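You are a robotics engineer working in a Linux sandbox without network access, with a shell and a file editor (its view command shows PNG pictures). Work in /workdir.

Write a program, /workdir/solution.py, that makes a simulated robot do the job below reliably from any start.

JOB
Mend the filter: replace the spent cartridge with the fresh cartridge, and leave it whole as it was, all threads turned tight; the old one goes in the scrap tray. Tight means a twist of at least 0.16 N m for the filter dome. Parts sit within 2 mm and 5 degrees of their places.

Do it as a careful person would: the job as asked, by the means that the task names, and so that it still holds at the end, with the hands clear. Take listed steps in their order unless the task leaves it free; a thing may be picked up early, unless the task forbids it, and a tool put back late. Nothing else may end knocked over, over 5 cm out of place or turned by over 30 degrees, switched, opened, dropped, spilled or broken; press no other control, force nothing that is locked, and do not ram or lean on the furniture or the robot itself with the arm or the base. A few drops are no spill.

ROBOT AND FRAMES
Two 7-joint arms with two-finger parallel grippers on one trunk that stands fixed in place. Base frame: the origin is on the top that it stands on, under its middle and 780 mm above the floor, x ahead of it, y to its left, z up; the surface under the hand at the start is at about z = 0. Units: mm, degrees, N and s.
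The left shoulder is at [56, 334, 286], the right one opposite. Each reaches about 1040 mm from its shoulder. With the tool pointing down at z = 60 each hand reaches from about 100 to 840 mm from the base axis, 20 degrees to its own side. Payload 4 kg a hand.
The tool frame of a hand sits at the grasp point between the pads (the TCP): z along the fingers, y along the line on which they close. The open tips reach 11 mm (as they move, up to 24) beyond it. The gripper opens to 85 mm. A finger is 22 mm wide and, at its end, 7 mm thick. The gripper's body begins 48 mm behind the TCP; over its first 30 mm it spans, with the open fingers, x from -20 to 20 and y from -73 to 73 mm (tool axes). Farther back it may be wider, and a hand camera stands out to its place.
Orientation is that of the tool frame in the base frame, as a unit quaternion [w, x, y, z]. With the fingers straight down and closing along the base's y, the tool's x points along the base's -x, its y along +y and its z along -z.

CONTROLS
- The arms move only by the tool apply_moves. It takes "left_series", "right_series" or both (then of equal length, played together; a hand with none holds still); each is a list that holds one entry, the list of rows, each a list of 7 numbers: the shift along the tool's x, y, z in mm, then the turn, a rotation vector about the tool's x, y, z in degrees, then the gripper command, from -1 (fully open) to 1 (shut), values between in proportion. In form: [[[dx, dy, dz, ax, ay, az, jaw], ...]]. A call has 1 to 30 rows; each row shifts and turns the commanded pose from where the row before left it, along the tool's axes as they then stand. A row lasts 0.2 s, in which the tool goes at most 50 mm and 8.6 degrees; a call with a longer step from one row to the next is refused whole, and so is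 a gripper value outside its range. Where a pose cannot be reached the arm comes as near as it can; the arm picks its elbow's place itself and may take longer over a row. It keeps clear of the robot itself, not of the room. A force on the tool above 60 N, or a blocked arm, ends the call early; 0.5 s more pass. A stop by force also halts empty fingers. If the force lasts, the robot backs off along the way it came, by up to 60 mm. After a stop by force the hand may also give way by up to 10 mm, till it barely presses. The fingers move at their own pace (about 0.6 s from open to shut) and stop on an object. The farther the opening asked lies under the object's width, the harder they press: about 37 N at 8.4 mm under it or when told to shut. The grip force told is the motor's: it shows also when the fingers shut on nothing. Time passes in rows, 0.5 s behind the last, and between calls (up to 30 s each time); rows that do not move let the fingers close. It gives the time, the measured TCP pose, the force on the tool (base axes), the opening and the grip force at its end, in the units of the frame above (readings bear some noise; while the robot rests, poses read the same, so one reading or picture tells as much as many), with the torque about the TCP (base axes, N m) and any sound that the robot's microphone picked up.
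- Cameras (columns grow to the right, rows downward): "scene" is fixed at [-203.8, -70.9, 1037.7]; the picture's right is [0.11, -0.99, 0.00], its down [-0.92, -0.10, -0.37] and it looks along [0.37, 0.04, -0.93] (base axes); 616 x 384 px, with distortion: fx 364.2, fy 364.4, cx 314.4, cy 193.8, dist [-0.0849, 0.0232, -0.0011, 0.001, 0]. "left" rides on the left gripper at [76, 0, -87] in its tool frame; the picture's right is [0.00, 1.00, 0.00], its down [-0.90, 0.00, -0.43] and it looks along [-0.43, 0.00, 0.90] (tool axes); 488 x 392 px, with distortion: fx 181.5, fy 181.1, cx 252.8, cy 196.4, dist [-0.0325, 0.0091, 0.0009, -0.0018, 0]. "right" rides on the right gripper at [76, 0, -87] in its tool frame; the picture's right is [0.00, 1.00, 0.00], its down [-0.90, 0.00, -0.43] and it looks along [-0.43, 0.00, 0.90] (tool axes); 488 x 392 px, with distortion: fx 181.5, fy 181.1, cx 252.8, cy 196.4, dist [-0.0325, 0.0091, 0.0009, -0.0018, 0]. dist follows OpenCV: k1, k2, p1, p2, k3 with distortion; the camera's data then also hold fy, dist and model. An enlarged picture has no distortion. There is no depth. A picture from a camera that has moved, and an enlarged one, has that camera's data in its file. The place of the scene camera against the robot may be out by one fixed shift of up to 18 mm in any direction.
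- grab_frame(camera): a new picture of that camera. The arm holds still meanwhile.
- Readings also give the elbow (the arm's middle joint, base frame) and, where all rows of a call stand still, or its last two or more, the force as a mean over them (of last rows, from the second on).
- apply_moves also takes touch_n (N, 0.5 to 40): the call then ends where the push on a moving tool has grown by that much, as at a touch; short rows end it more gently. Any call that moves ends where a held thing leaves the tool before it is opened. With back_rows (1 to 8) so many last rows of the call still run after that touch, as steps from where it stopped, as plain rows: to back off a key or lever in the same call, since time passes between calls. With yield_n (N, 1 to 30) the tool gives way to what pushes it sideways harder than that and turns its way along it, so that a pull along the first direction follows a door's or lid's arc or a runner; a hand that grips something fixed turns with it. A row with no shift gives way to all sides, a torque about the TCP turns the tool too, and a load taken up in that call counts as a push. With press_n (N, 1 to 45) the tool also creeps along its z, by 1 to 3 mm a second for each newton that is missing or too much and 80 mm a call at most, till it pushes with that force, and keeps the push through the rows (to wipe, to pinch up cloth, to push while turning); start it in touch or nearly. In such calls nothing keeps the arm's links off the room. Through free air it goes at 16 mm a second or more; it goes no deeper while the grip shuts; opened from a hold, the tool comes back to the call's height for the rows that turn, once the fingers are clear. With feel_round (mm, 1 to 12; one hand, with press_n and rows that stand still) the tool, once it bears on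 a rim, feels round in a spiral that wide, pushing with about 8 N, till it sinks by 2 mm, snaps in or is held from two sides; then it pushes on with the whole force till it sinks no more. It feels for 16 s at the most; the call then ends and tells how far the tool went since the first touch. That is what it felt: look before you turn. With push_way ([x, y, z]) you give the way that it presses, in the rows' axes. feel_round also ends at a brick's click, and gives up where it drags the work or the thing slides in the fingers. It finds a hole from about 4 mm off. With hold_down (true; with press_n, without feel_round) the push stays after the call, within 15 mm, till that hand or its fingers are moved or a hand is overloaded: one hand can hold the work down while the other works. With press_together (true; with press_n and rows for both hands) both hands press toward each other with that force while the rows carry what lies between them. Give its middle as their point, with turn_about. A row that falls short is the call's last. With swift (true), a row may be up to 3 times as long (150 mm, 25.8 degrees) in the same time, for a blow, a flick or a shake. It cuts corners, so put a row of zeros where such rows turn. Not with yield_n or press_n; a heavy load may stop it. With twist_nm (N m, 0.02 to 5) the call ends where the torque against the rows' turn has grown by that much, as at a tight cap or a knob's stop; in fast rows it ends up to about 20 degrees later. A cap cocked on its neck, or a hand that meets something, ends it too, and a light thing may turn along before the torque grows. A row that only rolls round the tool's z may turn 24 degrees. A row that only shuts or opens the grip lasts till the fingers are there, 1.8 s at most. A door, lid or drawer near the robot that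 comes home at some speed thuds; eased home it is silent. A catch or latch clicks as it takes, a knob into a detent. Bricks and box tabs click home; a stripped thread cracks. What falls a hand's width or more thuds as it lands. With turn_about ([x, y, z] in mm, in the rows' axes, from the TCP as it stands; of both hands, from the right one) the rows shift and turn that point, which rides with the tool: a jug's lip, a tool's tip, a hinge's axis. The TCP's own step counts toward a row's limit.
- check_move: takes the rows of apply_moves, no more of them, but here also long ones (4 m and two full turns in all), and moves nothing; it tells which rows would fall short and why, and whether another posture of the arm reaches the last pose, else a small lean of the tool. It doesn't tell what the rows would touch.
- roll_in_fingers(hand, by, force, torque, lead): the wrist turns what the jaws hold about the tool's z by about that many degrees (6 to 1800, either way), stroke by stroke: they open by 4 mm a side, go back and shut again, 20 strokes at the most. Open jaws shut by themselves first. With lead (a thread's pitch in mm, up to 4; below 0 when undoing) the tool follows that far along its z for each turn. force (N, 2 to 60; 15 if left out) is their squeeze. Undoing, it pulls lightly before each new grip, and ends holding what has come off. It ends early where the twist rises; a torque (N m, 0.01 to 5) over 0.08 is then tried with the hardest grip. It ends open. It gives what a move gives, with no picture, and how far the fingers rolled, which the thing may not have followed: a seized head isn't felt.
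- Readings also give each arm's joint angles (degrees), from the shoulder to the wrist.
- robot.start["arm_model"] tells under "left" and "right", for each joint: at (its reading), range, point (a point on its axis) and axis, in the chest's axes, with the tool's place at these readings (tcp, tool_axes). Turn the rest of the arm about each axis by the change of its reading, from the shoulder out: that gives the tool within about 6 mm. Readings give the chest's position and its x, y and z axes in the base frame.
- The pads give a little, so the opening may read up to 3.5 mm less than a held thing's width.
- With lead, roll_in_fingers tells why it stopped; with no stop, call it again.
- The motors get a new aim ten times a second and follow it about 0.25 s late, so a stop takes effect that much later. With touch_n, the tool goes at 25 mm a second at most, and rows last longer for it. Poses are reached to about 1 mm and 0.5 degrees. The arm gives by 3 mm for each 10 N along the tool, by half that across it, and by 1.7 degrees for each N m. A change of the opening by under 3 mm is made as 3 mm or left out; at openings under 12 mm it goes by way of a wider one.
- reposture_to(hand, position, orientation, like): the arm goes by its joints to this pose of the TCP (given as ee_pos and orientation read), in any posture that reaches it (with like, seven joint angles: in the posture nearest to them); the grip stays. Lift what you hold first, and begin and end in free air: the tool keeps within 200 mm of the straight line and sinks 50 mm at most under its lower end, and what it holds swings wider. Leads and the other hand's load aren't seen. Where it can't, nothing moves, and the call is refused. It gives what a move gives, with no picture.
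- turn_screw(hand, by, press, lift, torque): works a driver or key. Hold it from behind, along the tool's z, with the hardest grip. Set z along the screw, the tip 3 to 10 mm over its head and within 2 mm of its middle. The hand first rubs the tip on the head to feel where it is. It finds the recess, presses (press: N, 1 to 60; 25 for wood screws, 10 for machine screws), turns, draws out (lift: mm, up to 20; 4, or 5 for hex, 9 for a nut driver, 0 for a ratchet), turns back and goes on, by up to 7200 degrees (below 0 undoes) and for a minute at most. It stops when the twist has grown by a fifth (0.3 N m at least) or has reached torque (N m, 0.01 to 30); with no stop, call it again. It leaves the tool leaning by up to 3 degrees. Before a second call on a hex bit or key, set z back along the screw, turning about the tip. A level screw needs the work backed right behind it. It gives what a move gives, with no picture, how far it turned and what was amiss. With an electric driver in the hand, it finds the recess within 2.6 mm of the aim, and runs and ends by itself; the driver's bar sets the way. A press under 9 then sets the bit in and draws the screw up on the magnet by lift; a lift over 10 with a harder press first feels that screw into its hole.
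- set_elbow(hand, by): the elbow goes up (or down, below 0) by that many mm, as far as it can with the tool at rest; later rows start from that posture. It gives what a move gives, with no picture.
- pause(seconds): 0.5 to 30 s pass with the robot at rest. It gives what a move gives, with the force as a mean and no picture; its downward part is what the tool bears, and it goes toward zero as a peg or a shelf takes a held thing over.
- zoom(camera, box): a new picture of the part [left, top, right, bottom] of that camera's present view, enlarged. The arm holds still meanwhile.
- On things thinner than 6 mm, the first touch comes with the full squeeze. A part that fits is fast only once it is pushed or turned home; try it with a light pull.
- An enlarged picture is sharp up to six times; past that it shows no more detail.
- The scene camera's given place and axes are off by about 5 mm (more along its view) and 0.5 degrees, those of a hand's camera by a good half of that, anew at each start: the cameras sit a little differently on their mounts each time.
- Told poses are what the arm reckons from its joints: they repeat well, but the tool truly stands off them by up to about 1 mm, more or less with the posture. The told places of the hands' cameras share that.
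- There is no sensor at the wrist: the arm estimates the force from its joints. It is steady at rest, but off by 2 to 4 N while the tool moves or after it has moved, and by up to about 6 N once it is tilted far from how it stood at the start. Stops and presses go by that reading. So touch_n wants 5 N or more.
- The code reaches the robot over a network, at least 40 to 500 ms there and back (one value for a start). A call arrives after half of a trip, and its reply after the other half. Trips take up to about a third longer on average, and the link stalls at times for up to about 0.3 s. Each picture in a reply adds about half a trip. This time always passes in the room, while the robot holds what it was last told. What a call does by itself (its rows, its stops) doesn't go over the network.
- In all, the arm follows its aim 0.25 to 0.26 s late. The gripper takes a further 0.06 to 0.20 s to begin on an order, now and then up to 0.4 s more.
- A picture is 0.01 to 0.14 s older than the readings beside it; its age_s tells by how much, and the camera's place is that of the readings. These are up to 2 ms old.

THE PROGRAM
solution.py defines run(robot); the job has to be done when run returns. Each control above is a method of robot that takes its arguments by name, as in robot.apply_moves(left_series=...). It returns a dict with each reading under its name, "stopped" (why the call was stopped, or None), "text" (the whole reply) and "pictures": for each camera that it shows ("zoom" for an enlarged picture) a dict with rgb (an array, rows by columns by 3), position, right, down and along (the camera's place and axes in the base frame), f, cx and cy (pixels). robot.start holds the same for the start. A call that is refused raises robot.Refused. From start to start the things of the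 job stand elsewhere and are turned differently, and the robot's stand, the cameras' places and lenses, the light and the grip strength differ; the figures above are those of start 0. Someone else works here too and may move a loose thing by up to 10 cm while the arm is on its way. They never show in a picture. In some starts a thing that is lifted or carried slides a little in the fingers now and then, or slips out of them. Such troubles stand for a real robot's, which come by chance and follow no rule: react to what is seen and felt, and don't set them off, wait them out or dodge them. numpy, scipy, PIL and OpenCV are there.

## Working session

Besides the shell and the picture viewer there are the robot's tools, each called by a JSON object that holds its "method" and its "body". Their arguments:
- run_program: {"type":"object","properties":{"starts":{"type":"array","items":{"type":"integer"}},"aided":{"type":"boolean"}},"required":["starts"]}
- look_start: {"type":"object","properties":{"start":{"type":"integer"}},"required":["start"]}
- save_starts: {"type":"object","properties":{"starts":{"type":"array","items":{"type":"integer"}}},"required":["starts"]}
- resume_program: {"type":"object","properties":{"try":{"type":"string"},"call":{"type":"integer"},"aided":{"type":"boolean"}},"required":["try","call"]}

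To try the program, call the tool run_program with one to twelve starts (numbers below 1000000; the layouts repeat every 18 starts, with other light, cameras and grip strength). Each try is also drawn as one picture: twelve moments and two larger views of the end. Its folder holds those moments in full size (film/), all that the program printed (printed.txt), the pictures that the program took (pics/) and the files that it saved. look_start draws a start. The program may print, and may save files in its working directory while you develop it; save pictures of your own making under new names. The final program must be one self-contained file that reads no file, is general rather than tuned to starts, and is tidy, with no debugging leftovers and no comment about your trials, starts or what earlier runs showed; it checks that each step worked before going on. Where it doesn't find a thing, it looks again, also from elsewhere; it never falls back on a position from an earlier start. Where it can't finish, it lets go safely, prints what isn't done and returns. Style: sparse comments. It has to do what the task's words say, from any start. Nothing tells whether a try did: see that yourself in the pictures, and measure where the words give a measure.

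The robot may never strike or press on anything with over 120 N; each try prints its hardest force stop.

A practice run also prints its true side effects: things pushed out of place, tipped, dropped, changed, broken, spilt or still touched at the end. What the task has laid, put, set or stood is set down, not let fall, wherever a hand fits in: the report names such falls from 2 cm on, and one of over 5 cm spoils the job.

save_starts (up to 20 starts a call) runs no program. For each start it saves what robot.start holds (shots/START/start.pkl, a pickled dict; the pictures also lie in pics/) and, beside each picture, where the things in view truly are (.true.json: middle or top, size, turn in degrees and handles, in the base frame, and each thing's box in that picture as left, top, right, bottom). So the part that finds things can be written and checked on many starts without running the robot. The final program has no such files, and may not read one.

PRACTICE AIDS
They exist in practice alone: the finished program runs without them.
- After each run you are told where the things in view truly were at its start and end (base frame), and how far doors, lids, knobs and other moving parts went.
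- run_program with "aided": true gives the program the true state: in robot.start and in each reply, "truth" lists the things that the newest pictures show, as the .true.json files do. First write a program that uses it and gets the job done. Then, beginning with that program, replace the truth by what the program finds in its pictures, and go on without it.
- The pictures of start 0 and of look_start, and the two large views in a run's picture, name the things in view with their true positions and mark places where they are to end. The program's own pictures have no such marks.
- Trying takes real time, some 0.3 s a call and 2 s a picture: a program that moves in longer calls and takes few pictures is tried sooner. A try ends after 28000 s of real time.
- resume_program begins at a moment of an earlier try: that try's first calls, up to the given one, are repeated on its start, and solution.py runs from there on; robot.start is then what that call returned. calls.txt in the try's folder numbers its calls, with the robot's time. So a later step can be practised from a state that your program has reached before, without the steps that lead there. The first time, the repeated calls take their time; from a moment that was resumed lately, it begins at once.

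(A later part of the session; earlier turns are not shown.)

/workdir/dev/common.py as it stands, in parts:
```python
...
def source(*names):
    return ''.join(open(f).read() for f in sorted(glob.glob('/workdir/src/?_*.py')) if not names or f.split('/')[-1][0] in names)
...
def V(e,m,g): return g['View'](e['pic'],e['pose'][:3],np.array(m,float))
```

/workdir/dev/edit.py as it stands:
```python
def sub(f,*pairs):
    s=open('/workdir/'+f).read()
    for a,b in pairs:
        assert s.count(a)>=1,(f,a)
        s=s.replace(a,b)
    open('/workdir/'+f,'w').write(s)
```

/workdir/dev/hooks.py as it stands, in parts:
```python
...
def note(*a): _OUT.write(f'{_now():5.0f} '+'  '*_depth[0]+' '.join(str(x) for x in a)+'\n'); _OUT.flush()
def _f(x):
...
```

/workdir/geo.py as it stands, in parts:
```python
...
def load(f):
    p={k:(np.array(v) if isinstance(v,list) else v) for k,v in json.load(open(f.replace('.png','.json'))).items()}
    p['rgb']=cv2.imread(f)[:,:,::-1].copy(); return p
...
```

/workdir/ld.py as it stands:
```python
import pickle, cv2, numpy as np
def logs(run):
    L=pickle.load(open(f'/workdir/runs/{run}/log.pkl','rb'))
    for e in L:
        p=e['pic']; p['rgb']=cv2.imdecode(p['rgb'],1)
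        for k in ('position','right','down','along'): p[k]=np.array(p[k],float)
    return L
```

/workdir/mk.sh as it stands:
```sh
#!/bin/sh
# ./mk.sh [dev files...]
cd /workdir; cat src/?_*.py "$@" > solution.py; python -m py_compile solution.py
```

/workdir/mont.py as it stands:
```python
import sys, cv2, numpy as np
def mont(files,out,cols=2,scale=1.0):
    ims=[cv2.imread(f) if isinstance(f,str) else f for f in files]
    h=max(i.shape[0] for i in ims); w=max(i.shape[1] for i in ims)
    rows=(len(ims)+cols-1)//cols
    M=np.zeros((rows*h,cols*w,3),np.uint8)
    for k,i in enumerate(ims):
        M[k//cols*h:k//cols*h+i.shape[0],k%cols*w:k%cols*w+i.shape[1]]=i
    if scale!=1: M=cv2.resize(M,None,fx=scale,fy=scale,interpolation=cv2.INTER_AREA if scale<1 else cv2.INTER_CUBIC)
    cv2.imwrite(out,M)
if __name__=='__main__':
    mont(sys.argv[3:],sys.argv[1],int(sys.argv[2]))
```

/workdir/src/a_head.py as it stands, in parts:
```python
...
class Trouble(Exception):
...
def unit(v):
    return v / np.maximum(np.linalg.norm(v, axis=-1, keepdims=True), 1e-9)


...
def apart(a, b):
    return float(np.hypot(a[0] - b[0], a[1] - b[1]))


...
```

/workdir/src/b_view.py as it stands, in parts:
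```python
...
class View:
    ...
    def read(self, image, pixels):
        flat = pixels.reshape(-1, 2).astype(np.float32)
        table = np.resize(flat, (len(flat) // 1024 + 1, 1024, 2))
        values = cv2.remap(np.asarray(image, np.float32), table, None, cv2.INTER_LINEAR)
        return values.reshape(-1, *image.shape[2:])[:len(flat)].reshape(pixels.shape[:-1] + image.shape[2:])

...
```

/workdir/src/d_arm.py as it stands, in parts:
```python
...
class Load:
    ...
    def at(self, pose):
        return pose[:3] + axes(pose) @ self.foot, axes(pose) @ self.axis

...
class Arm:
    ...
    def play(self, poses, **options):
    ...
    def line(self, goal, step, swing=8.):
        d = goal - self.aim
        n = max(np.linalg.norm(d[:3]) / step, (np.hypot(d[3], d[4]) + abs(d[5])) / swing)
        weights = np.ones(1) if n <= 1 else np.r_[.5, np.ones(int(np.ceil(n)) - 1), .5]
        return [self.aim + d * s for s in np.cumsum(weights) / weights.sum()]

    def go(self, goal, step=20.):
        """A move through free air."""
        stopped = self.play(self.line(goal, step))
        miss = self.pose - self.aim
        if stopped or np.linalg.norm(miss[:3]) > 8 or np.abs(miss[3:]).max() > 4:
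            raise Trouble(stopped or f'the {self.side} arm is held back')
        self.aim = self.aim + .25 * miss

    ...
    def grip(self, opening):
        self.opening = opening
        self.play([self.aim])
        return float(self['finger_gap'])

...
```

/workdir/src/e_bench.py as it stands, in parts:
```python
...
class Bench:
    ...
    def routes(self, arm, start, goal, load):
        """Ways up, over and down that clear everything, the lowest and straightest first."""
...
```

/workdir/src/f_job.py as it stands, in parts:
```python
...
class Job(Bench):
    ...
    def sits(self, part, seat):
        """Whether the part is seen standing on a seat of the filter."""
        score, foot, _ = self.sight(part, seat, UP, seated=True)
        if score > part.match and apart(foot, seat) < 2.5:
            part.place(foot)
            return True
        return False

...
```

```bash
cd /workdir && python - <<'E'
import sys; sys.path.insert(0,'dev')
from edit import sub
sub('src/f_job.py',("apart(foot, seat) < 2.5","apart(foot, seat) < 3.5"))
E
cat > dev/drop.py <<'E'

# ---- deliberate drops, by layout ----
_FR=[(44,-76),(192,-173),(0,-254),(30,-85),(167,-206),(176,-174),(181,148),(168,-108),(120,-260),(28,-241),(5,-205),(23,-240),(177,-117),(172,-173),(197,-129),(-4,-247),(167,-115),(187,-33)]
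_SC=eval(open('/workdir/dev/scen.txt').read()) if False else SCEN
_state={'n':{}}
_tt=Job.try_travel
def _tt2(self,goal,*on):
    arm=self.arm
    if 'layout' not in _state and self.fresh.known:
        c=T['fresh cartridge']['centre']; _state['layout']=int(np.argmin([apart(c,f) for f in _FR]))
    if arm.load:
        name=arm.load.part.name.split()[0]; n=_state['n'][name]=_state['n'].get(name,0)+1
        for sname,sn,frac,lean in _SC.get(_state['layout'],()):
            if (sname,sn)==(name,n):
                route=next(self.routes(arm,arm.aim,goal,arm.load)); arm.go(route[0])
                end=route[0]+(route[-2]-route[0])*frac+np.r_[0,0,0,0,lean,0] if frac else route[0]+np.r_[0,0,0,0,lean,0]
                poses=arm.line(end,20); load=arm.load; arm.load=None
                if frac and frac<1:
                    arm.play(poses[:-1]) if len(poses)>1 else None
                    arm.opening=min(load.width+30,85); arm.play(arm.line(end+np.r_[unit(end[:3]-route[0][:3])*45,0,0,0],15))
                else:
                    arm.play(poses); arm.grip(min(load.width+30,85))
                arm.opening=85
                load.part.foot=load.at(arm.aim)[0]; note('DROPPED',name,_f(load.part.foot))
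                raise Trouble(f'the {load.part.name} slipped out of the fingers (on purpose)')
    return _tt(self,goal,*on)
Job.try_travel=_tt2
E
cat > dev/scen.py <<'E'

SCEN={6:[('spent',1,.35,20)],7:[('fresh',1,.3,20)],12:[('brass',1,.3,0)],14:[('brass',2,.5,0)],16:[('dome',1,.7,10)],17:[('fresh',1,.9,0)]}
E
sed -i "s/^_SC=.*/_SC=SCEN/" dev/drop.py; ./mk.sh dev/hooks.py dev/scen.py dev/drop.py
```

```text
(no output)
```

{"method": "run_program", "body": {"starts": [6,7,12,14,16,17], "aided": true}}

```text
start 6: the program ran to its end; ended at 1374 s after 1206 calls; force stops 0; side effects: none; picture: runs/025_start6/film.png
truly, at the start (base frame, mm): fresh cartridge middle [181.0, 148.0, 31.0], turned -157.0 degrees; filter dome middle [117.0, -5.0, 79.0], turned -90.0 degrees; filter scrap top [87.0, 200.0, 4.0], turned -90.0 degrees; kitchen scale middle [335.0, 15.0, 9.0], turned -86.0 degrees; kitchen scale tare button middle [253.0, -46.0, 19.0], slid to -0.0 (shut 0.0, open 2.0); funnel middle [555.0, 10.0, 63.0], turned -65.0 degrees; filter leaflet middle [357.0, -245.0, 115.0], turned -90.0 degrees; rinsing bowl middle [320.0, 220.0, 40.0], turned -90.0 degrees; measuring jug middle [560.0, 220.0, 73.0], turned 78.0 degrees; filter base middle [117.0, 6.0, 19.0], turned -90.0 degrees
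truly, at the end (base frame, mm): fresh cartridge middle [118.0, -5.0, 53.0], turned -164.0 degrees; brass screen middle [118.0, -5.0, 89.0], turned -93.0 degrees; filter dome middle [117.0, -5.0, 79.0], turned 85.0 degrees; spent cartridge middle [90.0, 177.0, 19.0], turned 3.0 degrees; filter scrap top [87.0, 200.0, 4.0], turned -90.0 degrees; filter base middle [118.0, 6.0, 19.0], turned -93.0 degrees; kitchen scale tare button middle [253.0, -46.0, 19.0], slid to -0.0 (shut 0.0, open 2.0); cartridge stand middle [93.0, -175.0, 9.0], turned -89.0 degrees; kitchen scale middle [335.0, 15.0, 9.0], turned -86.0 degrees; scrap tray middle [87.0, 200.0, 14.0], turned -90.0 degrees; rinsing bowl middle [323.0, 220.0, 40.0], turned -90.0 degrees; filter leaflet middle [357.0, -245.0, 115.0], turned -90.0 degrees; measuring jug middle [560.0, 220.0, 73.0], turned 78.0 degrees
truly, parts that move: kitchen scale tare button slides from 0 (shut) to 2 (open) mm: -0 at the start, -0 to -0 on the way, -0 at the end; cleaner power button slides from 0 (shut) to 2 (open) mm: -0 at the start, -0 to -0 on the way, -0 at the end; cleaner lid turns from 0 (shut) to 95 (open) degrees: -0 at the start, -0 to -0 on the way, -0 at the end
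329 Setback: the spent cartridge slipped out of the fingers (on purpose)
358 Setback: the spent cartridge is not where it was seen
436 Setback: the spent cartridge did not go down to its place
535 Setback: the spent cartridge did not go down to its place
642 Setback: the spent cartridge did not go down to its place
681 Setback: the spent cartridge is not standing where it was put
750 Setback: the spent cartridge is not where it was seen
782 Setback: the spent cartridge is not where it was seen
814 Setback: the spent cartridge is not where it was seen
900 Setback: the spent cartridge is not standing where it was put
1374 Done: the fresh cartridge is in, the dome is tight, and the spent cartridge is in the tray.

start 7: the program ran to its end; ended at 999 s after 853 calls; force stops 0; side effects: none; picture: runs/025_start7/film.png
truly, at the start (base frame, mm): fresh cartridge middle [168.0, -108.0, 31.0], turned 67.0 degrees; filter dome middle [117.0, -5.0, 79.0], turned -90.0 degrees; filter scrap top [87.0, 200.0, 4.0], turned -90.0 degrees; measuring jug middle [560.0, 220.0, 73.0], turned 78.0 degrees; rinsing bowl middle [320.0, 220.0, 40.0], turned -90.0 degrees; filter leaflet middle [357.0, -245.0, 115.0], turned -90.0 degrees; funnel middle [555.0, 10.0, 63.0], turned -65.0 degrees; kitchen scale middle [335.0, 15.0, 9.0], turned -86.0 degrees; cleaner plug middle [648.0, -350.0, 150.0], turned -90.0 degrees; kitchen scale tare button middle [253.0, -46.0, 19.0], slid to -0.0 (shut 0.0, open 2.0); cleaner lid middle [498.0, -500.0, 124.0], turned to -0.0 degrees (shut 0.0, open 95.0); cleaner cord middle [616.0, -377.0, 36.0]; scrap tray middle [87.0, 200.0, 14.0], turned -90.0 degrees; filter base middle [117.0, 6.0, 19.0], turned -90.0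 degrees
truly, at the end (base frame, mm): filter dome middle [116.0, -6.0, 79.0], turned 89.0 degrees; spent cartridge middle [80.0, 184.0, 35.0], turned -31.0 degrees; filter scrap top [87.0, 200.0, 4.0], turned -90.0 degrees; filter base middle [116.0, 5.0, 19.0], turned -91.0 degrees; kitchen scale tare button middle [253.0, -46.0, 19.0], slid to -0.0 (shut 0.0, open 2.0); cartridge stand middle [97.0, -175.0, 9.0], turned -90.0 degrees; kitchen scale middle [335.0, 15.0, 9.0], turned -86.0 degrees; scrap tray middle [87.0, 200.0, 14.0], turned -90.0 degrees; rinsing bowl middle [320.0, 220.0, 40.0], turned -90.0 degrees; filter leaflet middle [357.0, -245.0, 115.0], turned -90.0 degrees; measuring jug middle [560.0, 220.0, 73.0], turned 78.0 degrees
truly, parts that move: kitchen scale tare button slides from 0 (shut) to 2 (open) mm: -0 at the start, -0 to -0 on the way, -0 at the end; cleaner lid turns from 0 (shut) to 95 (open) degrees: -0 at the start, -0 to -0 on the way, -0 at the end
406 Setback: the fresh cartridge slipped out of the fingers (on purpose)
999 Done: the fresh cartridge is in, the dome is tight, and the spent cartridge is in the tray.

start 12: the program ran to its end; ended at 608 s after 463 calls; force stops 0; side effects: none; picture: runs/025_start12/film.png
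truly, at the start (base frame, mm): fresh cartridge middle [177.0, -117.0, 31.0], turned 130.0 degrees; filter dome middle [117.0, -5.0, 79.0], turned -90.0 degrees; filter scrap top [87.0, 200.0, 4.0], turned -90.0 degrees; measuring jug middle [560.0, 220.0, 73.0], turned 78.0 degrees; filter leaflet middle [357.0, -245.0, 115.0], turned -90.0 degrees; funnel middle [555.0, 10.0, 63.0], turned -65.0 degrees; rinsing bowl middle [320.0, 220.0, 40.0], turned -90.0 degrees; kitchen scale middle [335.0, 15.0, 9.0], turned -86.0 degrees; cleaner plug middle [648.0, -350.0, 150.0], turned -90.0 degrees; kitchen scale tare button middle [253.0, -46.0, 19.0], slid to -0.0 (shut 0.0, open 2.0); cleaner cord middle [616.0, -377.0, 36.0]; cleaner lid middle [498.0, -500.0, 124.0], turned to -0.0 degrees (shut 0.0, open 95.0); filter base middle [117.0, 6.0, 19.0], turned -90.0 degrees; cartridge stand middle [97.0, -175.0, 9.0], turned -90.0 degrees; tarry glass downstem middle [238.0, -404.0, 8.0], turned -97.0 degrees; ultrasonic cleaner middle [490.0, -500.0, 61.0], turned -90.0 degrees
truly, at the end (base frame, mm): fresh cartridge middle [117.0, -5.0, 53.0], turned 132.0 degrees; brass screen middle [172.0, -3.0, 13.0], turned -136.0 degrees; filter dome middle [186.0, 114.0, 59.0], turned 82.0 degrees; spent cartridge middle [85.0, 181.0, 35.0], turned -63.0 degrees; filter scrap top [87.0, 200.0, 4.0], turned -90.0 degrees; filter base middle [117.0, 6.0, 19.0], turned -90.0 degrees; kitchen scale tare button middle [253.0, -46.0, 19.0], slid to -0.0 (shut 0.0, open 2.0); cartridge stand middle [97.0, -175.0, 9.0], turned -90.0 degrees; cleaner lid middle [498.0, -500.0, 124.0], turned to -0.0 degrees (shut 0.0, open 95.0); scrap tray middle [87.0, 200.0, 14.0], turned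 -90.0 degrees; kitchen scale middle [335.0, 15.0, 9.0], turned -86.0 degrees; cleaner plug middle [648.0, -350.0, 150.0], turned -90.0 degrees; bottle cap middle [470.0, -700.0, 143.0], turned -90.0 degrees; cleaner power button middle [402.0, -525.0, 59.0], slid to -0.0 (shut 0.0, open 2.0); ultrasonic cleaner middle [490.0, -500.0, 61.0], turned -90.0 degrees; rinsing bowl middle [320.0, 220.0, 40.0], turned -90.0 degrees
truly, parts that move: kitchen scale tare button slides from 0 (shut) to 2 (open) mm: -0 at the start, -0 to -0 on the way, -0 at the end; cleaner lid turns from 0 (shut) to 95 (open) degrees: -0 at the start, -0 to -0 on the way, -0 at the end; cleaner power button slides from 0 (shut) to 2 (open) mm: -0 at the start, -0 to -0 on the way, -0 at the end
328 Setback: the brass screen slipped out of the fingers (on purpose)
422 Setback: the fresh cartridge is not where it was seen
536 Setback: neither hand can take the brass screen
544 Setback: neither hand can take the brass screen
551 Setback: neither hand can take the brass screen
558 Setback: neither hand can take the brass screen
564 Setback: neither hand can take the brass screen
571 Setback: neither hand can take the brass screen
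578 Setback: neither hand can take the brass screen
585 Setback: neither hand can take the brass screen
592 Setback: neither hand can take the brass screen
598 Setback: neither hand can take the brass screen
605 Setback: neither hand can take the brass screen
608 Not done: the brass screen is not on the fresh cartridge; the dome is not screwed back on

start 14: the program ran to its end; ended at 1130 s after 692 calls; force stops 0; side effects: none; picture: runs/025_start14/film.png
truly, at the start (base frame, mm): fresh cartridge middle [197.0, -129.0, 31.0], turned -110.0 degrees; filter dome middle [117.0, -5.0, 79.0], turned -90.0 degrees; filter scrap top [87.0, 200.0, 4.0], turned -90.0 degrees; measuring jug middle [560.0, 220.0, 73.0], turned 78.0 degrees; filter leaflet middle [357.0, -245.0, 115.0], turned -90.0 degrees; rinsing bowl middle [320.0, 220.0, 40.0], turned -90.0 degrees; cleaner plug middle [648.0, -350.0, 150.0], turned -90.0 degrees; funnel middle [555.0, 10.0, 63.0], turned -65.0 degrees; kitchen scale middle [335.0, 15.0, 9.0], turned -86.0 degrees; kitchen scale tare button middle [253.0, -46.0, 19.0], slid to -0.0 (shut 0.0, open 2.0); cleaner lid middle [498.0, -500.0, 124.0], turned to -0.0 degrees (shut 0.0, open 95.0); cleaner cord middle [616.0, -377.0, 36.0]
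truly, at the end (base frame, mm): filter dome middle [116.0, -3.0, 79.0], turned 88.0 degrees; spent cartridge middle [96.0, 186.0, 35.0], turned -64.0 degrees; filter scrap top [87.0, 200.0, 4.0], turned -90.0 degrees; filter base middle [117.0, 8.0, 19.0], turned -92.0 degrees; kitchen scale tare button middle [253.0, -46.0, 19.0], slid to -0.0 (shut 0.0, open 2.0); cartridge stand middle [97.0, -175.0, 9.0], turned -90.0 degrees; kitchen scale middle [335.0, 15.0, 9.0], turned -86.0 degrees; scrap tray middle [87.0, 200.0, 14.0], turned -90.0 degrees; rinsing bowl middle [320.0, 220.0, 40.0], turned -90.0 degrees; filter leaflet middle [357.0, -245.0, 115.0], turned -90.0 degrees; measuring jug middle [560.0, 220.0, 73.0], turned 78.0 degrees
truly, parts that move: kitchen scale tare button slides from 0 (shut) to 2 (open) mm: -0 at the start, -0 to -0 on the way, -0 at the end; cleaner lid turns from 0 (shut) to 95 (open) degrees: -0 at the start, -0 to -0 on the way, -0 at the end
595 Setback: the brass screen slipped out of the fingers (on purpose)
1129 Done: the fresh cartridge is in, the dome is tight, and the spent cartridge is in the tray.

start 16: the program ran to its end; ended at 1156 s after 659 calls; force stops 0; side effects: none; picture: runs/025_start16/film.png
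truly, at the start (base frame, mm): fresh cartridge middle [167.0, -115.0, 31.0], turned -43.0 degrees; filter dome middle [117.0, -5.0, 79.0], turned -90.0 degrees; filter scrap top [87.0, 200.0, 4.0], turned -90.0 degrees; measuring jug middle [560.0, 220.0, 73.0], turned 78.0 degrees; filter leaflet middle [357.0, -245.0, 115.0], turned -90.0 degrees; rinsing bowl middle [320.0, 220.0, 40.0], turned -90.0 degrees; funnel middle [555.0, 10.0, 63.0], turned -65.0 degrees; kitchen scale middle [335.0, 15.0, 9.0], turned -86.0 degrees; kitchen scale tare button middle [253.0, -46.0, 19.0], slid to -0.0 (shut 0.0, open 2.0); cleaner plug middle [648.0, -350.0, 150.0], turned -90.0 degrees; cleaner cord middle [616.0, -377.0, 36.0]; cleaner lid middle [498.0, -500.0, 124.0], turned to -0.0 degrees (shut 0.0, open 95.0); filter base middle [117.0, 6.0, 19.0], turned -90.0 degrees
truly, at the end (base frame, mm): fresh cartridge middle [118.0, -5.0, 53.0], turned -33.0 degrees; brass screen middle [117.0, -6.0, 89.0], turned -89.0 degrees; filter dome middle [187.0, 125.0, 26.0], turned 162.0 degrees; spent cartridge middle [84.0, 184.0, 35.0], turned -31.0 degrees; filter scrap top [87.0, 200.0, 4.0], turned -90.0 degrees; filter base middle [117.0, 6.0, 19.0], turned -90.0 degrees; kitchen scale tare button middle [253.0, -46.0, 19.0], slid to -0.0 (shut 0.0, open 2.0); cartridge stand middle [97.0, -175.0, 9.0], turned -90.0 degrees; cleaner lid middle [498.0, -500.0, 124.0], turned to -0.0 degrees (shut 0.0, open 95.0); scrap tray middle [87.0, 200.0, 14.0], turned -90.0 degrees; kitchen scale middle [335.0, 15.0, 9.0], turned -86.0 degrees; cleaner plug middle [648.0, -350.0, 150.0], turned -90.0 degrees; bottle cap middle [470.0, -700.0, 143.0], turned -90.0 degrees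; ultrasonic cleaner middle [490.0, -500.0, 61.0], turned -90.0 degrees; rinsing bowl middle [320.0, 220.0, 40.0], turned -90.0 degrees; filter leaflet middle [357.0, -245.0, 115.0], turned -90.0 degrees
truly, parts that move: kitchen scale tare button slides from 0 (shut) to 2 (open) mm: -0 at the start, -0 to -0 on the way, -0 at the end; cleaner lid turns from 0 (shut) to 95 (open) degrees: -0 at the start, -0 to -0 on the way, -0 at the end; top desk drawer unit drawer slides from 0 (shut) to 405 (open) mm: 0 at the start, 0 to 0 on the way, 0 at the end; glass cleaner bottle trigger turns from 0 (shut) to 20 (open) degrees: -0 at the start, -0 to -0 on the way, -0 at the end
281 Setback: the dome slipped out of the fingers (on purpose)
550 Setback: the fresh cartridge is not where it was seen
714 Setback: the dome is not where it was seen
1083 Setback: neither hand can take the dome
1095 Setback: neither hand can take the dome
1102 Setback: neither hand can take the dome
1109 Setback: neither hand can take the dome
1117 Setback: neither hand can take the dome
1124 Setback: neither hand can take the dome
1131 Setback: neither hand can take the dome
1138 Setback: neither hand can take the dome
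1145 Setback: neither hand can take the dome
1153 Setback: neither hand can take the dome
1156 Not done: the dome is not screwed back on

start 17: the program ran to its end; ended at 1211 s after 636 calls; force stops 0; side effects: none; picture: runs/025_start17/film.png
truly, at the start (base frame, mm): fresh cartridge middle [187.0, -33.0, 31.0], turned -179.0 degrees; filter dome middle [117.0, -5.0, 79.0], turned -90.0 degrees; filter scrap top [87.0, 200.0, 4.0], turned -90.0 degrees; measuring jug middle [560.0, 220.0, 73.0], turned 78.0 degrees; filter leaflet middle [357.0, -245.0, 115.0], turned -90.0 degrees; kitchen scale middle [335.0, 15.0, 9.0], turned -86.0 degrees; kitchen scale tare button middle [253.0, -46.0, 19.0], slid to -0.0 (shut 0.0, open 2.0); rinsing bowl middle [320.0, 220.0, 40.0], turned -90.0 degrees; funnel middle [555.0, 10.0, 63.0], turned -65.0 degrees; filter base middle [117.0, 6.0, 19.0], turned -90.0 degrees; cleaner plug middle [648.0, -350.0, 150.0], turned -90.0 degrees; cartridge stand middle [97.0, -175.0, 9.0], turned -90.0 degrees
truly, at the end (base frame, mm): fresh cartridge middle [130.0, -11.0, 69.0], turned -158.0 degrees; brass screen middle [57.0, 93.0, 12.0], turned -49.0 degrees; filter dome middle [167.0, 94.0, 59.0], turned 96.0 degrees; spent cartridge middle [83.0, 180.0, 35.0], turned -63.0 degrees; filter scrap top [87.0, 200.0, 4.0], turned -90.0 degrees; filter base middle [117.0, 6.0, 19.0], turned -90.0 degrees; kitchen scale tare button middle [253.0, -46.0, 19.0], slid to -0.0 (shut 0.0, open 2.0); kitchen scale middle [335.0, 15.0, 9.0], turned -86.0 degrees; cartridge stand middle [97.0, -175.0, 9.0], turned -90.0 degrees; scrap tray middle [87.0, 200.0, 14.0], turned -90.0 degrees; filter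 leaflet middle [357.0, -245.0, 115.0], turned -90.0 degrees; rinsing bowl middle [320.0, 220.0, 40.0], turned -90.0 degrees
truly, parts that move: kitchen scale tare button slides from 0 (shut) to 2 (open) mm: -0 at the start, -0 to -0 on the way, -0 at the end
409 Setback: the fresh cartridge slipped out of the fingers (on purpose)
517 Setback: the fresh cartridge is not where it was seen
598 Setback: neither hand can take the fresh cartridge
659 Setback: neither hand can take the fresh cartridge
721 Setback: neither hand can take the fresh cartridge
783 Setback: neither hand can take the fresh cartridge
846 Setback: neither hand can take the fresh cartridge
906 Setback: neither hand can take the fresh cartridge
966 Setback: neither hand can take the fresh cartridge
1027 Setback: neither hand can take the fresh cartridge
1086 Setback: neither hand can take the fresh cartridge
1145 Setback: neither hand can take the fresh cartridge
1204 Setback: neither hand can take the fresh cartridge
1211 Not done: the fresh cartridge is not in the filter; the brass screen is not on the fresh cartridge; the dome is not scre
```

```bash
cd /workdir && sq(){ grep -v "check_base\|try_travel\|> let_go\|> recover\|> take_stock\|> plan" | sed -E 's/\.0([],])/\1/g; s/ +/ /g; s/ foot_z.*//' | cut -c1-175; }; awk '$1>=329 && $1<=440' runs/025_start6/log.txt | sq; echo ...;  awk '$1>=660 && $1<=905' runs/025_start6/log.txt | grep -v "feel\|sight fresh" | sq | head -48
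```

```text
 329 DROPPED spent [82.8, 97.3, 57.4]
 329 PRINT Setback: the spent cartridge slipped out of the fingers (on purpose)
 337 - sight spent [117.2, -5.4, 22] [0, 0, 1] = (0.00, [117.2, -5.4, 22], [0, 0, 1]) TRUE mid [62, 89, 16] tilt 91
 337 > search spent
 343 - sight spent [180.6, 40.2, 0] [0, 0, 1] = (0.43, [181.8, 37.6, 0], [0, 0, 1]) TRUE mid [62, 89, 16] tilt 91
 344 - sight spent [110.1, -151.8, 0] [0, 0, 1] = (0.08, [113, -144.5, 18], [0, 0, 1]) TRUE mid [62, 89, 16] tilt 91
 346 - sight spent [97.1, 75.7, 0] [0, 0, 1] = (0.22, [96.3, 76.4, 0], [0, 0, 1]) TRUE mid [62, 89, 16] tilt 91
 349 - sight spent [93.8, 81.2, 16] [-0.97, 0.26, 0] = (0.59, [93, 80, 16.9], [-0.96, 0.29, -0.01]) TRUE mid [62, 89, 16] tilt 91
 350 - sight spent [33.9, 97.2, 16] [0.97, -0.26, 0] = (0.59, [33.5, 98.3, 16], [0.96, -0.29, 0.01]) TRUE mid [62, 89, 16] tilt 91
 352 - sight spent [76.3, 132.3, 34] [-0.26, -0.97, 0] = (0.60, [76.5, 133.4, 20.2], [-0.29, -0.95, -0.07]) TRUE mid [62, 89, 16] tilt 91
 352 > take spent tray
 352 < plan = (tray, [72.1, 119.1, 28.2, 0, 0, 72.9], load(slant 86 foot [-46.9 -0. 12.2])) 
 358 - sight spent [58.3, 74.2, 16] [0.29, 0.95, 0.07] False = (0.06, [67.7, 73.5, 16], [0.2, 0.98, 0.07]) TRUE mid [62, 89, 16] tilt 91
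 358 PRINT Setback: the spent cartridge is not where it was seen
 367 - sight spent [117.4, -5.3, 22] [0, 0, 1] = (0.00, [117.4, -5.3, 22], [0, 0, 1]) TRUE mid [62, 89, 16] tilt 91
 367 > search spent
 374 - sight spent [183.4, 38.3, 0] [0, 0, 1] = (0.46, [181.8, 37.8, 0], [0, 0, 1]) TRUE mid [62, 89, 16] tilt 91
 376 - sight spent [110.4, -153.7, 0] [0, 0, 1] = (0.11, [110.1, -155, 0], [0, 0, 1]) TRUE mid [62, 89, 16] tilt 91
 377 - sight spent [97.4, 76.3, 0] [0, 0, 1] = (0.26, [94.7, 75.9, 18], [0, 0, 1]) TRUE mid [62, 89, 16] tilt 91
 380 - sight spent [94.1, 81.8, 16] [-0.97, 0.26, 0] = (0.59, [93.1, 80, 17], [-0.96, 0.29, -0.02]) TRUE mid [62, 89, 16] tilt 91
 381 - sight spent [34.2, 97.8, 16] [0.97, -0.26, 0] = (0.60, [33.5, 98.2, 16], [0.96, -0.29, 0.01]) TRUE mid [62, 89, 16] tilt 91
 383 - sight spent [74.1, 132.9, 34] [-0.26, -0.97, 0] = (0.60, [76.7, 133.2, 19.8], [-0.3, -0.95, -0.06]) TRUE mid [62, 89, 16] tilt 91
 383 > take spent tray
 383 < plan = (tray, [84.9, 82.6, 28.3, 0, 30, -16.9], load(slant 59 foot [-40.4 -0. 37.5])) 
 389 - sight spent [33.5, 98.2, 16] [0.96, -0.29, 0.01] False = (0.57, [32.3, 98.3, 16], [0.96, -0.29, 0.04]) TRUE mid [62, 89, 16] tilt 91
 395 - feel [83.7, 82.6, 28.3, 0, 30, -17] 10 5 = False [83.9, 82.3, 28.2, 0.1, 29.9, -16.9] F [0.9, -1.5, 3.6]
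 404 < take = tray 
 404 > put tray
 410 - look_in_hand = None load(slant 59 foot [-41.3 -0. 38. ]) foot [46.5, 201.8, 60.2] TRUE mid [78, 200, 60] tilt 91
 410 > lower [78.6, 200.6, 4] -2.42 tray
 416 - feel [102.3, 199.6, 54.3, 0, 30, -2.4] 8 5 = False [102.2, 198.9, 54, 0.1, 30.2, -2.4] F [1.5, -2.4, 1.9]
 424 - feel [102.3, 199.6, 22.3, 0, 30, -2.4] 6 2.50 = True [103, 200, 43.3, 0.5, 29.2, -2.2] F [-1.8, -1, 4.3]
 425 - look_in_hand = None load(slant 59 foot [-41.7 0. 38.3]) foot [46.9, 202, 30.8] TRUE mid [79, 200, 30] tilt 92
 434 - feel [102.9, 199.6, 22.3, 0, 30, -2.4] 6 2.50 = True [102.5, 200.3, 42.2, 0.2, 28.9, -2.4] F [-0.2, -1.2, 3.4]
 435 - look_in_hand = None load(slant 59 foot [-41.8 0. 38.4]) foot [47.2, 202.5, 29.1] TRUE mid [80, 201, 29] tilt 92
 436 PRINT Setback: the spent cartridge did not go down to its place
 436 > put aside
...
 676 - look_in_hand = None load(slant 54 foot [-38.5 -0.1 42.5]) foot [133.6, -136.2, 12.2] TRUE mid [158, -157, 16] tilt 90
 681 - sight spent [133.6, -136.2, 12.2] [0.77, -0.64, 0.06] = (0.51, [136.8, -136.5, 16], [0.77, -0.63, 0.06]) TRUE mid [159, -155, 16] tilt 91
 681 PRINT Setback: the spent cartridge is not standing where it was put
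 691 - sight spent [117.3, -5.2, 22] [0, 0, 1] = (0.00, [117.3, -5.2, 22], [0, 0, 1]) TRUE mid [159, -155, 16] tilt 91
 691 > search spent
 696 - sight spent [182.9, 39.9, 0] [0, 0, 1] = (0.45, [181.6, 37.8, 0], [0, 0, 1]) TRUE mid [159, -155, 16] tilt 91
 698 - sight spent [107.4, -152.1, 0] [0, 0, 1] = (0.00, [107.4, -152.1, 0], [0, 0, 1]) TRUE mid [159, -155, 16] tilt 91
 701 - sight spent [136.6, -131.4, 16] [0.71, -0.71, 0] = (0.77, [134.1, -135.6, 16], [0.78, -0.63, 0.03]) TRUE mid [159, -155, 16] tilt 91
 702 - sight spent [180.4, -175.2, 16] [-0.71, 0.71, -0] = (0.78, [182, -173.5, 20.4], [-0.78, 0.62, -0.07]) TRUE mid [159, -155, 16] tilt 91
 704 - sight spent [97.8, -127.3, 34] [0, -1, 0] = (0.19, [100.9, -127.4, 34], [0.19, -0.98, 0]) TRUE mid [159, -155, 16] tilt 91
 704 > take spent tray
 712 - swing (450, -470, 380) (-20, 14, 0, 74, 0, 92) = None j [-21, 14, -2, 76, 0, 89, 19] [450.5, -470.3, 379.7, 0.3, 0.2, -0.1]
 718 - swing (150, 0, 380) (70, 5, 0, 88, 0, 87) = None j [64, 4, -10, 88, 0, 87, -75] [149.7, 0.6, 379.8, 0, 0.1, 0.2]
 718 > calibrate
 739 mount left [-1.9, 0.8, -3.1, 0.1, -0, -0] 0.93 [116.4, -5.4, 0] -89.8
 739 check_move: left hand would fall short: row 6 (row 6: joint 6 at its end (1 is at the shoulder); short by 5.0 mm and 7.0 degrees; another posture of the arm reaches the l
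 739 check_move: left hand would fall short: row 3 (row 3: joint 6 at its end (1 is at the shoulder); short by 9.0 mm and 5.0 degrees; another posture of the arm reaches the l
 739 < plan = (tray, [172.1, -165.7, 28, 0, 15, -38.4], load(slant 71 foot [-44.4 0. 24.4])) 
 750 - sight spent [133.5, -135.1, 16] [0.78, -0.62, 0.07] False = (0.49, [135.5, -136.1, 15.9], [0.77, -0.62, 0.1]) TRUE mid [159, -155, 16] tilt 91
 750 PRINT Setback: the spent cartridge is not where it was seen
 760 - sight spent [116.6, -4.9, 22] [0, 0, 1] = (0.00, [116.6, -4.9, 22], [0, 0, 1]) TRUE mid [159, -155, 16] tilt 91
 760 > search spent
 765 - sight spent [180.8, 38.1, 0] [0, 0, 1] = (0.45, [180.8, 37.9, 0], [0, 0, 1]) TRUE mid [159, -155, 16] tilt 91
 767 - sight spent [107.8, -153.9, 0] [0, 0, 1] = (0.13, [105, -153.5, 0], [0, 0, 1]) TRUE mid [159, -155, 16] tilt 91
 770 - sight spent [134.3, -132.1, 34] [0.87, -0.5, -0] = (0.81, [134.1, -134.9, 16], [0.78, -0.63, 0.03]) TRUE mid [159, -155, 16] tilt 91
 771 - sight spent [188, -163.1, 34] [-0.87, 0.5, 0] = (0.82, [182.5, -172.5, 20.1], [-0.78, 0.62, -0.07]) TRUE mid [159, -155, 16] tilt 91
 773 - sight spent [98.2, -188.6, 34] [0, 1, 0] = (0.20, [89.9, -195.2, 16.7], [-0.21, 0.98, -0.01]) TRUE mid [159, -155, 16] tilt 91
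 773 > take spent tray
 773 check_move: left hand would fall short: row 5 (row 5: joint 6 at its end (1 is at the shoulder); short by 7.0 mm and 8.0 degrees; another posture of the arm reaches the l
 773 check_move: left hand would fall short: row 3 (row 3: joint 6 at its end (1 is at the shoulder); short by 11.0 mm and 5.0 degrees; another posture of the arm reaches the 
 773 < plan = (tray, [172.6, -164.8, 28, 0, 15, -38.2], load(slant 71 foot [-44.5 0. 24.4])) 
 782 - sight spent [133.9, -134.3, 16] [0.78, -0.62, 0.07] False = (0.49, [135.2, -136.3, 15.9], [0.78, -0.62, 0.1]) TRUE mid [159, -155, 16] tilt 91
 782 PRINT Setback: the spent cartridge is not where it was seen
 792 - sight spent [116.3, -5.1, 22] [0, 0, 1] = (0.00, [116.3, -5.1, 22], [0, 0, 1]) TRUE mid [159, -155, 16] tilt 91
 792 > search spent
 798 - sight spent [181, 38.4, 0] [0, 0, 1] = (0.43, [180.9, 38, 0], [0, 0, 1]) TRUE mid [159, -155, 16] tilt 91
 800 - sight spent [108, -153.6, 0] [0, 0, 1] = (0.17, [104.9, -153.6, 0], [0, 0, 1]) TRUE mid [159, -155, 16] tilt 91
 803 - sight spent [137.1, -130.4, 16] [0.71, -0.71, 0] = (0.81, [133.3, -134.8, 16], [0.78, -0.62, 0.07]) TRUE mid [159, -155, 16] tilt 91
 805 - sight spent [181, -174.2, 16] [-0.71, 0.71, -0] = (0.82, [182.4, -172.1, 20.1], [-0.78, 0.62, -0.07]) TRUE mid [159, -155, 16] tilt 91
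 806 - sight spent [98.4, -126.3, 34] [0, -1, 0] = (0.28, [80.5, -134.2, 16], [0.23, -0.97, 0.01]) TRUE mid [159, -155, 16] tilt 91
 806 > take spent tray
 806 check_move: left hand would fall short: row 5 (row 5: joint 6 at its end (1 is at the shoulder); short by 7.0 mm and 8.0 degrees; another posture of the arm reaches the l
 806 check_move: left hand would fall short: row 3 (row 3: joint 6 at its end (1 is at the shoulder); short by 11.0 mm and 5.0 degrees; another posture of the arm reaches the 
 806 < plan = (tray, [172.5, -164.3, 28, 0, 15, -38.1], load(slant 71 foot [-44.5 0. 24.4])) 
 814 - sight spent [133.8, -133.9, 16] [0.78, -0.62, 0.07] False = (0.48, [135.4, -136.2, 15.9], [0.78, -0.62, 0.1]) TRUE mid [159, -155, 16] tilt 91
 814 PRINT Setback: the spent cartridge is not where it was seen
 824 - sight spent [116.5, -4.7, 22] [0, 0, 1] = (0.00, [116.5, -4.7, 22], [0, 0, 1]) TRUE mid [159, -155, 16] tilt 91
 824 > search spent
```

```bash
cd /workdir && cat dev/common.py; sq(){ grep -v "check_base\|try_travel\|> let_go\|> recover\|> take_stock\|> plan" | sed -E 's/\.0([],])/\1/g; s/ +/ /g; s/ foot_z.*//' | cut -c1-165; }; echo 12; awk '$1>=328 && $1<=365' runs/025_start12/log.txt | grep "sight\|DROP" | sq; awk '$1>=525 && $1<=540' runs/025_start12/log.txt | sq; echo 16; grep "sight dome\|DROP" runs/025_start16/log.txt | awk '$1>280' | sq | awk 'NR<7 || /= \(0.[4-9]/' | head -14; grep check_move runs/025_start16/log.txt | head -3 | sq; echo 17; grep "sight fresh\|DROP" runs/025_start17/log.txt | awk '$1>400' | sq | awk '/= \(0.[4-9]/' | head -8
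```

```text
import sys, glob, pickle, cv2, numpy as np
sys.path.insert(0,'/workdir')
from ld import logs
from mont import mont
def source(*names):
    return ''.join(open(f).read() for f in sorted(glob.glob('/workdir/src/?_*.py')) if not names or f.split('/')[-1][0] in names)
RUNS=[r.split('/')[-2] for r in sorted(glob.glob('/workdir/runs/01[456]_*/log.pkl'))]
def draw(v,pts,s=2,col=(0,255,0),im=None):
    if im is None: im=cv2.resize(v.rgb[:,:,::-1].astype(np.uint8),None,fx=s,fy=s,interpolation=cv2.INTER_CUBIC)
    for u in (v.project(np.array(pts))+.5)*s-.5:
        cv2.circle(im,(int(u[0]*16),int(u[1]*16)),14,col,-1,cv2.LINE_AA,4)
    return im
np.set_printoptions(linewidth=200,suppress=True)
def V(e,m,g): return g['View'](e['pic'],e['pose'][:3],np.array(m,float))
12
 328 DROPPED brass [185.3, -13.9, 100]
 337 - sight spent [116.7, -5.1, 22] [0, 0, 1] = (0.83, [116.6, -5.3, 22], [0, 0, 1]) TRUE mid [117, -5, 53] tilt 0
 339 - sight brass [116.7, -5.1, 77] [0, 0, 1] = (0.14, [123.4, -3.5, 77], [0, 0, 1]) TRUE mid [172, -3, 13] tilt 127
 346 - sight brass [173, -2.2, 0] [0, 0, 1] = (0.35, [174.5, 2.4, 18], [0, 0, 1]) TRUE mid [172, -3, 13] tilt 127
 349 - sight brass [174.9, 2, 3] [-0.35, -0.35, 0.87] = (0.25, [175.4, 6.4, 21.8], [-0.26, -0.48, 0.84]) TRUE mid [172, -3, 13] tilt 127
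 351 - sight brass [171.6, -8, 3] [0.13, 0.48, 0.87] = (0.29, [170.6, -2.2, 2.8], [0.21, 0.41, 0.88]) TRUE mid [172, -3, 13] tilt 127
 353 - sight brass [175.3, 3.6, 19.6] [-0.4, -0.69, -0.6] = (0.62, [174.5, 5.4, 20.1], [-0.22, -0.74, -0.64]) TRUE mid [172, -3, 13] tilt 127
 361 - sight spent [116.6, -5.3, 22] [0, 0, 1] True = (0.83, [116.6, -5.5, 22], [0, 0, 1]) TRUE mid [117, -5, 53] tilt 0
 527 - feel [117, -4.6, 68.6, 0, 0, -19.8] 6 2.50 = True [117.1, -4.7, 78, 0, 0, -20.1] F [-0.6, 0.5, 4.7]
 528 - look_in_hand = None load(slant 0 foot [ 0. 0. 56.2]) foot [117.1, -4.7, 21.8] TRUE mid [117, -5, 53] tilt 0
 536 - sight fresh [116.9, -4.5, 22] [0, 0, 1] = (0.80, [117.1, -5.1, 22], [0, 0, 1]) TRUE mid [117, -5, 53] tilt 0
 536 > take brass seat
 536 PRINT Setback: neither hand can take the brass screen
16
 281 DROPPED dome [170.7, 92.9, 118.3]
 291 - sight dome [117.7, -5.5, 26] [0, 0, 1] = (0.22, [111.4, -11.2, 26], [0, 0, 1]) TRUE mid [187, 125, 26] tilt 92
 300 - sight dome [-114.6, 193.2, 18] [0, 0, 1] = (0.15, [-116.8, 195.5, 18], [0, 0, 1]) TRUE mid [187, 125, 26] tilt 92
 302 - sight dome [-128.3, -189.4, 0] [0, 0, 1] = (0.19, [-115.6, -181.7, 18], [0, 0, 1]) TRUE mid [187, 125, 26] tilt 92
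 333 - sight dome [107.4, -182.8, 46] [0, 1, -0.03] = (0.32, [109, -182.7, 55.1], [-0.04, 0.99, -0.14]) TRUE mid [187, 125, 26] tilt 92
 335 - sight dome [-128.2, -184.5, 28] [-0.87, -0.5, -0.03] = (0.23, [-130.4, -189.3, 27.4], [-0.82, -0.57, -0.02]) TRUE mid [187, 125, 26] tilt 92
 419 - sight dome [151.2, 389.1, 46] [1, -0, -0.03] = (0.42, [149.6, 417.3, 27], [1, 0.08, 0.01]) TRUE mid [187, 125, 26] tilt 92
 1079 - sight dome [97.7, 24.5, 28] [0.5, -0.87, -0.03] = (0.42, [89.5, 16.9, 27], [0.55, -0.83, -0]) TRUE mid [187, 125, 26] tilt 92
 1083 check_move: left hand would fall short: row 6, 7, 8, 10 (row 6: joint 6 at its end (1 is at the shoulder); short by 32.0 mm and 41.0 degrees; another posture o
 1095 check_move: left hand would fall short: row 6, 7, 8, 10 (row 6: joint 6 at its end (1 is at the shoulder); short by 9.0 mm and 29.0 degrees; another posture of
 1102 check_move: left hand would fall short: row 6, 7, 8, 10 (row 6: joint 6 at its end (1 is at the shoulder); short by 10.0 mm and 28.0 degrees; another posture o
17
 418 - sight fresh [117, -5.3, 22] [0, 0, 1] = (0.41, [125.7, -12.7, 22], [0, 0, 1]) TRUE mid [130, -11, 69] tilt 0
 424 - sight fresh [124.9, -11.2, 18] [0, 0, 1] = (0.44, [126.4, -12.8, 18], [0, 0, 1]) TRUE mid [130, -11, 69] tilt 0
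 446 - sight fresh [-67.3, -180.2, 34] [0.5, -0.87, 0] = (0.57, [-62.3, -176.8, 34], [0.55, -0.84, 0]) TRUE mid [130, -11, 69] tilt 0
 448 - sight fresh [-36.3, -233.9, 34] [-0.5, 0.87, -0] = (0.58, [-32.6, -231.4, 34.3], [-0.54, 0.84, -0]) TRUE mid [130, -11, 69] tilt 0
 449 - sight fresh [-49.6, 248.6, 16] [-0.5, -0.87, 0] = (0.56, [-31.9, 235.3, 34], [-0.56, -0.83, 0]) TRUE mid [130, -11, 69] tilt 0
 540 - sight fresh [126, -11.7, 18] [0, 0, 1] = (0.47, [126.1, -12.9, 18], [0, 0, 1]) TRUE mid [130, -11, 69] tilt 0
 564 - sight fresh [-56.2, 171.1, 34] [0.5, 0.87, 0] = (0.57, [-68.7, 177.8, 16], [0.54, 0.84, 0]) TRUE mid [130, -11, 69] tilt 0
 565 - sight fresh [-25.2, 224.8, 34] [-0.5, -0.87, 0] = (0.57, [-35.4, 230.1, 16.2], [-0.54, -0.84, -0]) TRUE mid [130, -11, 69] tilt 0
```

```bash
cd /workdir/dev && cat ../ld.py ../mont.py | head -30; cat > t15.py <<'E'
from common import *
exec(source()); G=globals()
def at(run,t,tag='sight'):
    L=[e for e in logs(run) if e['tag'].endswith(tag)]; return min(L,key=lambda e:abs(e['time']-t))
if __name__=='__main__':
    ims=[]
    for run,t,tag in (('025_start6',349,'sight'),('025_start6',750,'sight'),('025_start6',389,'sight'),('025_start16',297,'overview'),('025_start12',353,'sight'),('025_start17',446,'sight')):
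        e=at(run,t,tag); v=V(e,e['mount'],G); ims.append(cv2.resize(v.rgb[:,:,::-1].astype(np.uint8),(488,392)))
    cv2.imwrite('/tmp/m.png',np.vstack([np.hstack(ims[:3]),np.hstack(ims[3:])]))
E
python t15.py
```

```text
import pickle, cv2, numpy as np
def logs(run):
    L=pickle.load(open(f'/workdir/runs/{run}/log.pkl','rb'))
    for e in L:
        p=e['pic']; p['rgb']=cv2.imdecode(p['rgb'],1)
        for k in ('position','right','down','along'): p[k]=np.array(p[k],float)
    return L
import sys, cv2, numpy as np
def mont(files,out,cols=2,scale=1.0):
    ims=[cv2.imread(f) if isinstance(f,str) else f for f in files]
    h=max(i.shape[0] for i in ims); w=max(i.shape[1] for i in ims)
    rows=(len(ims)+cols-1)//cols
    M=np.zeros((rows*h,cols*w,3),np.uint8)
    for k,i in enumerate(ims):
        M[k//cols*h:k//cols*h+i.shape[0],k%cols*w:k%cols*w+i.shape[1]]=i
    if scale!=1: M=cv2.resize(M,None,fx=scale,fy=scale,interpolation=cv2.INTER_AREA if scale<1 else cv2.INTER_CUBIC)
    cv2.imwrite(out,M)
if __name__=='__main__':
    mont(sys.argv[3:],sys.argv[1],int(sys.argv[2]))
```

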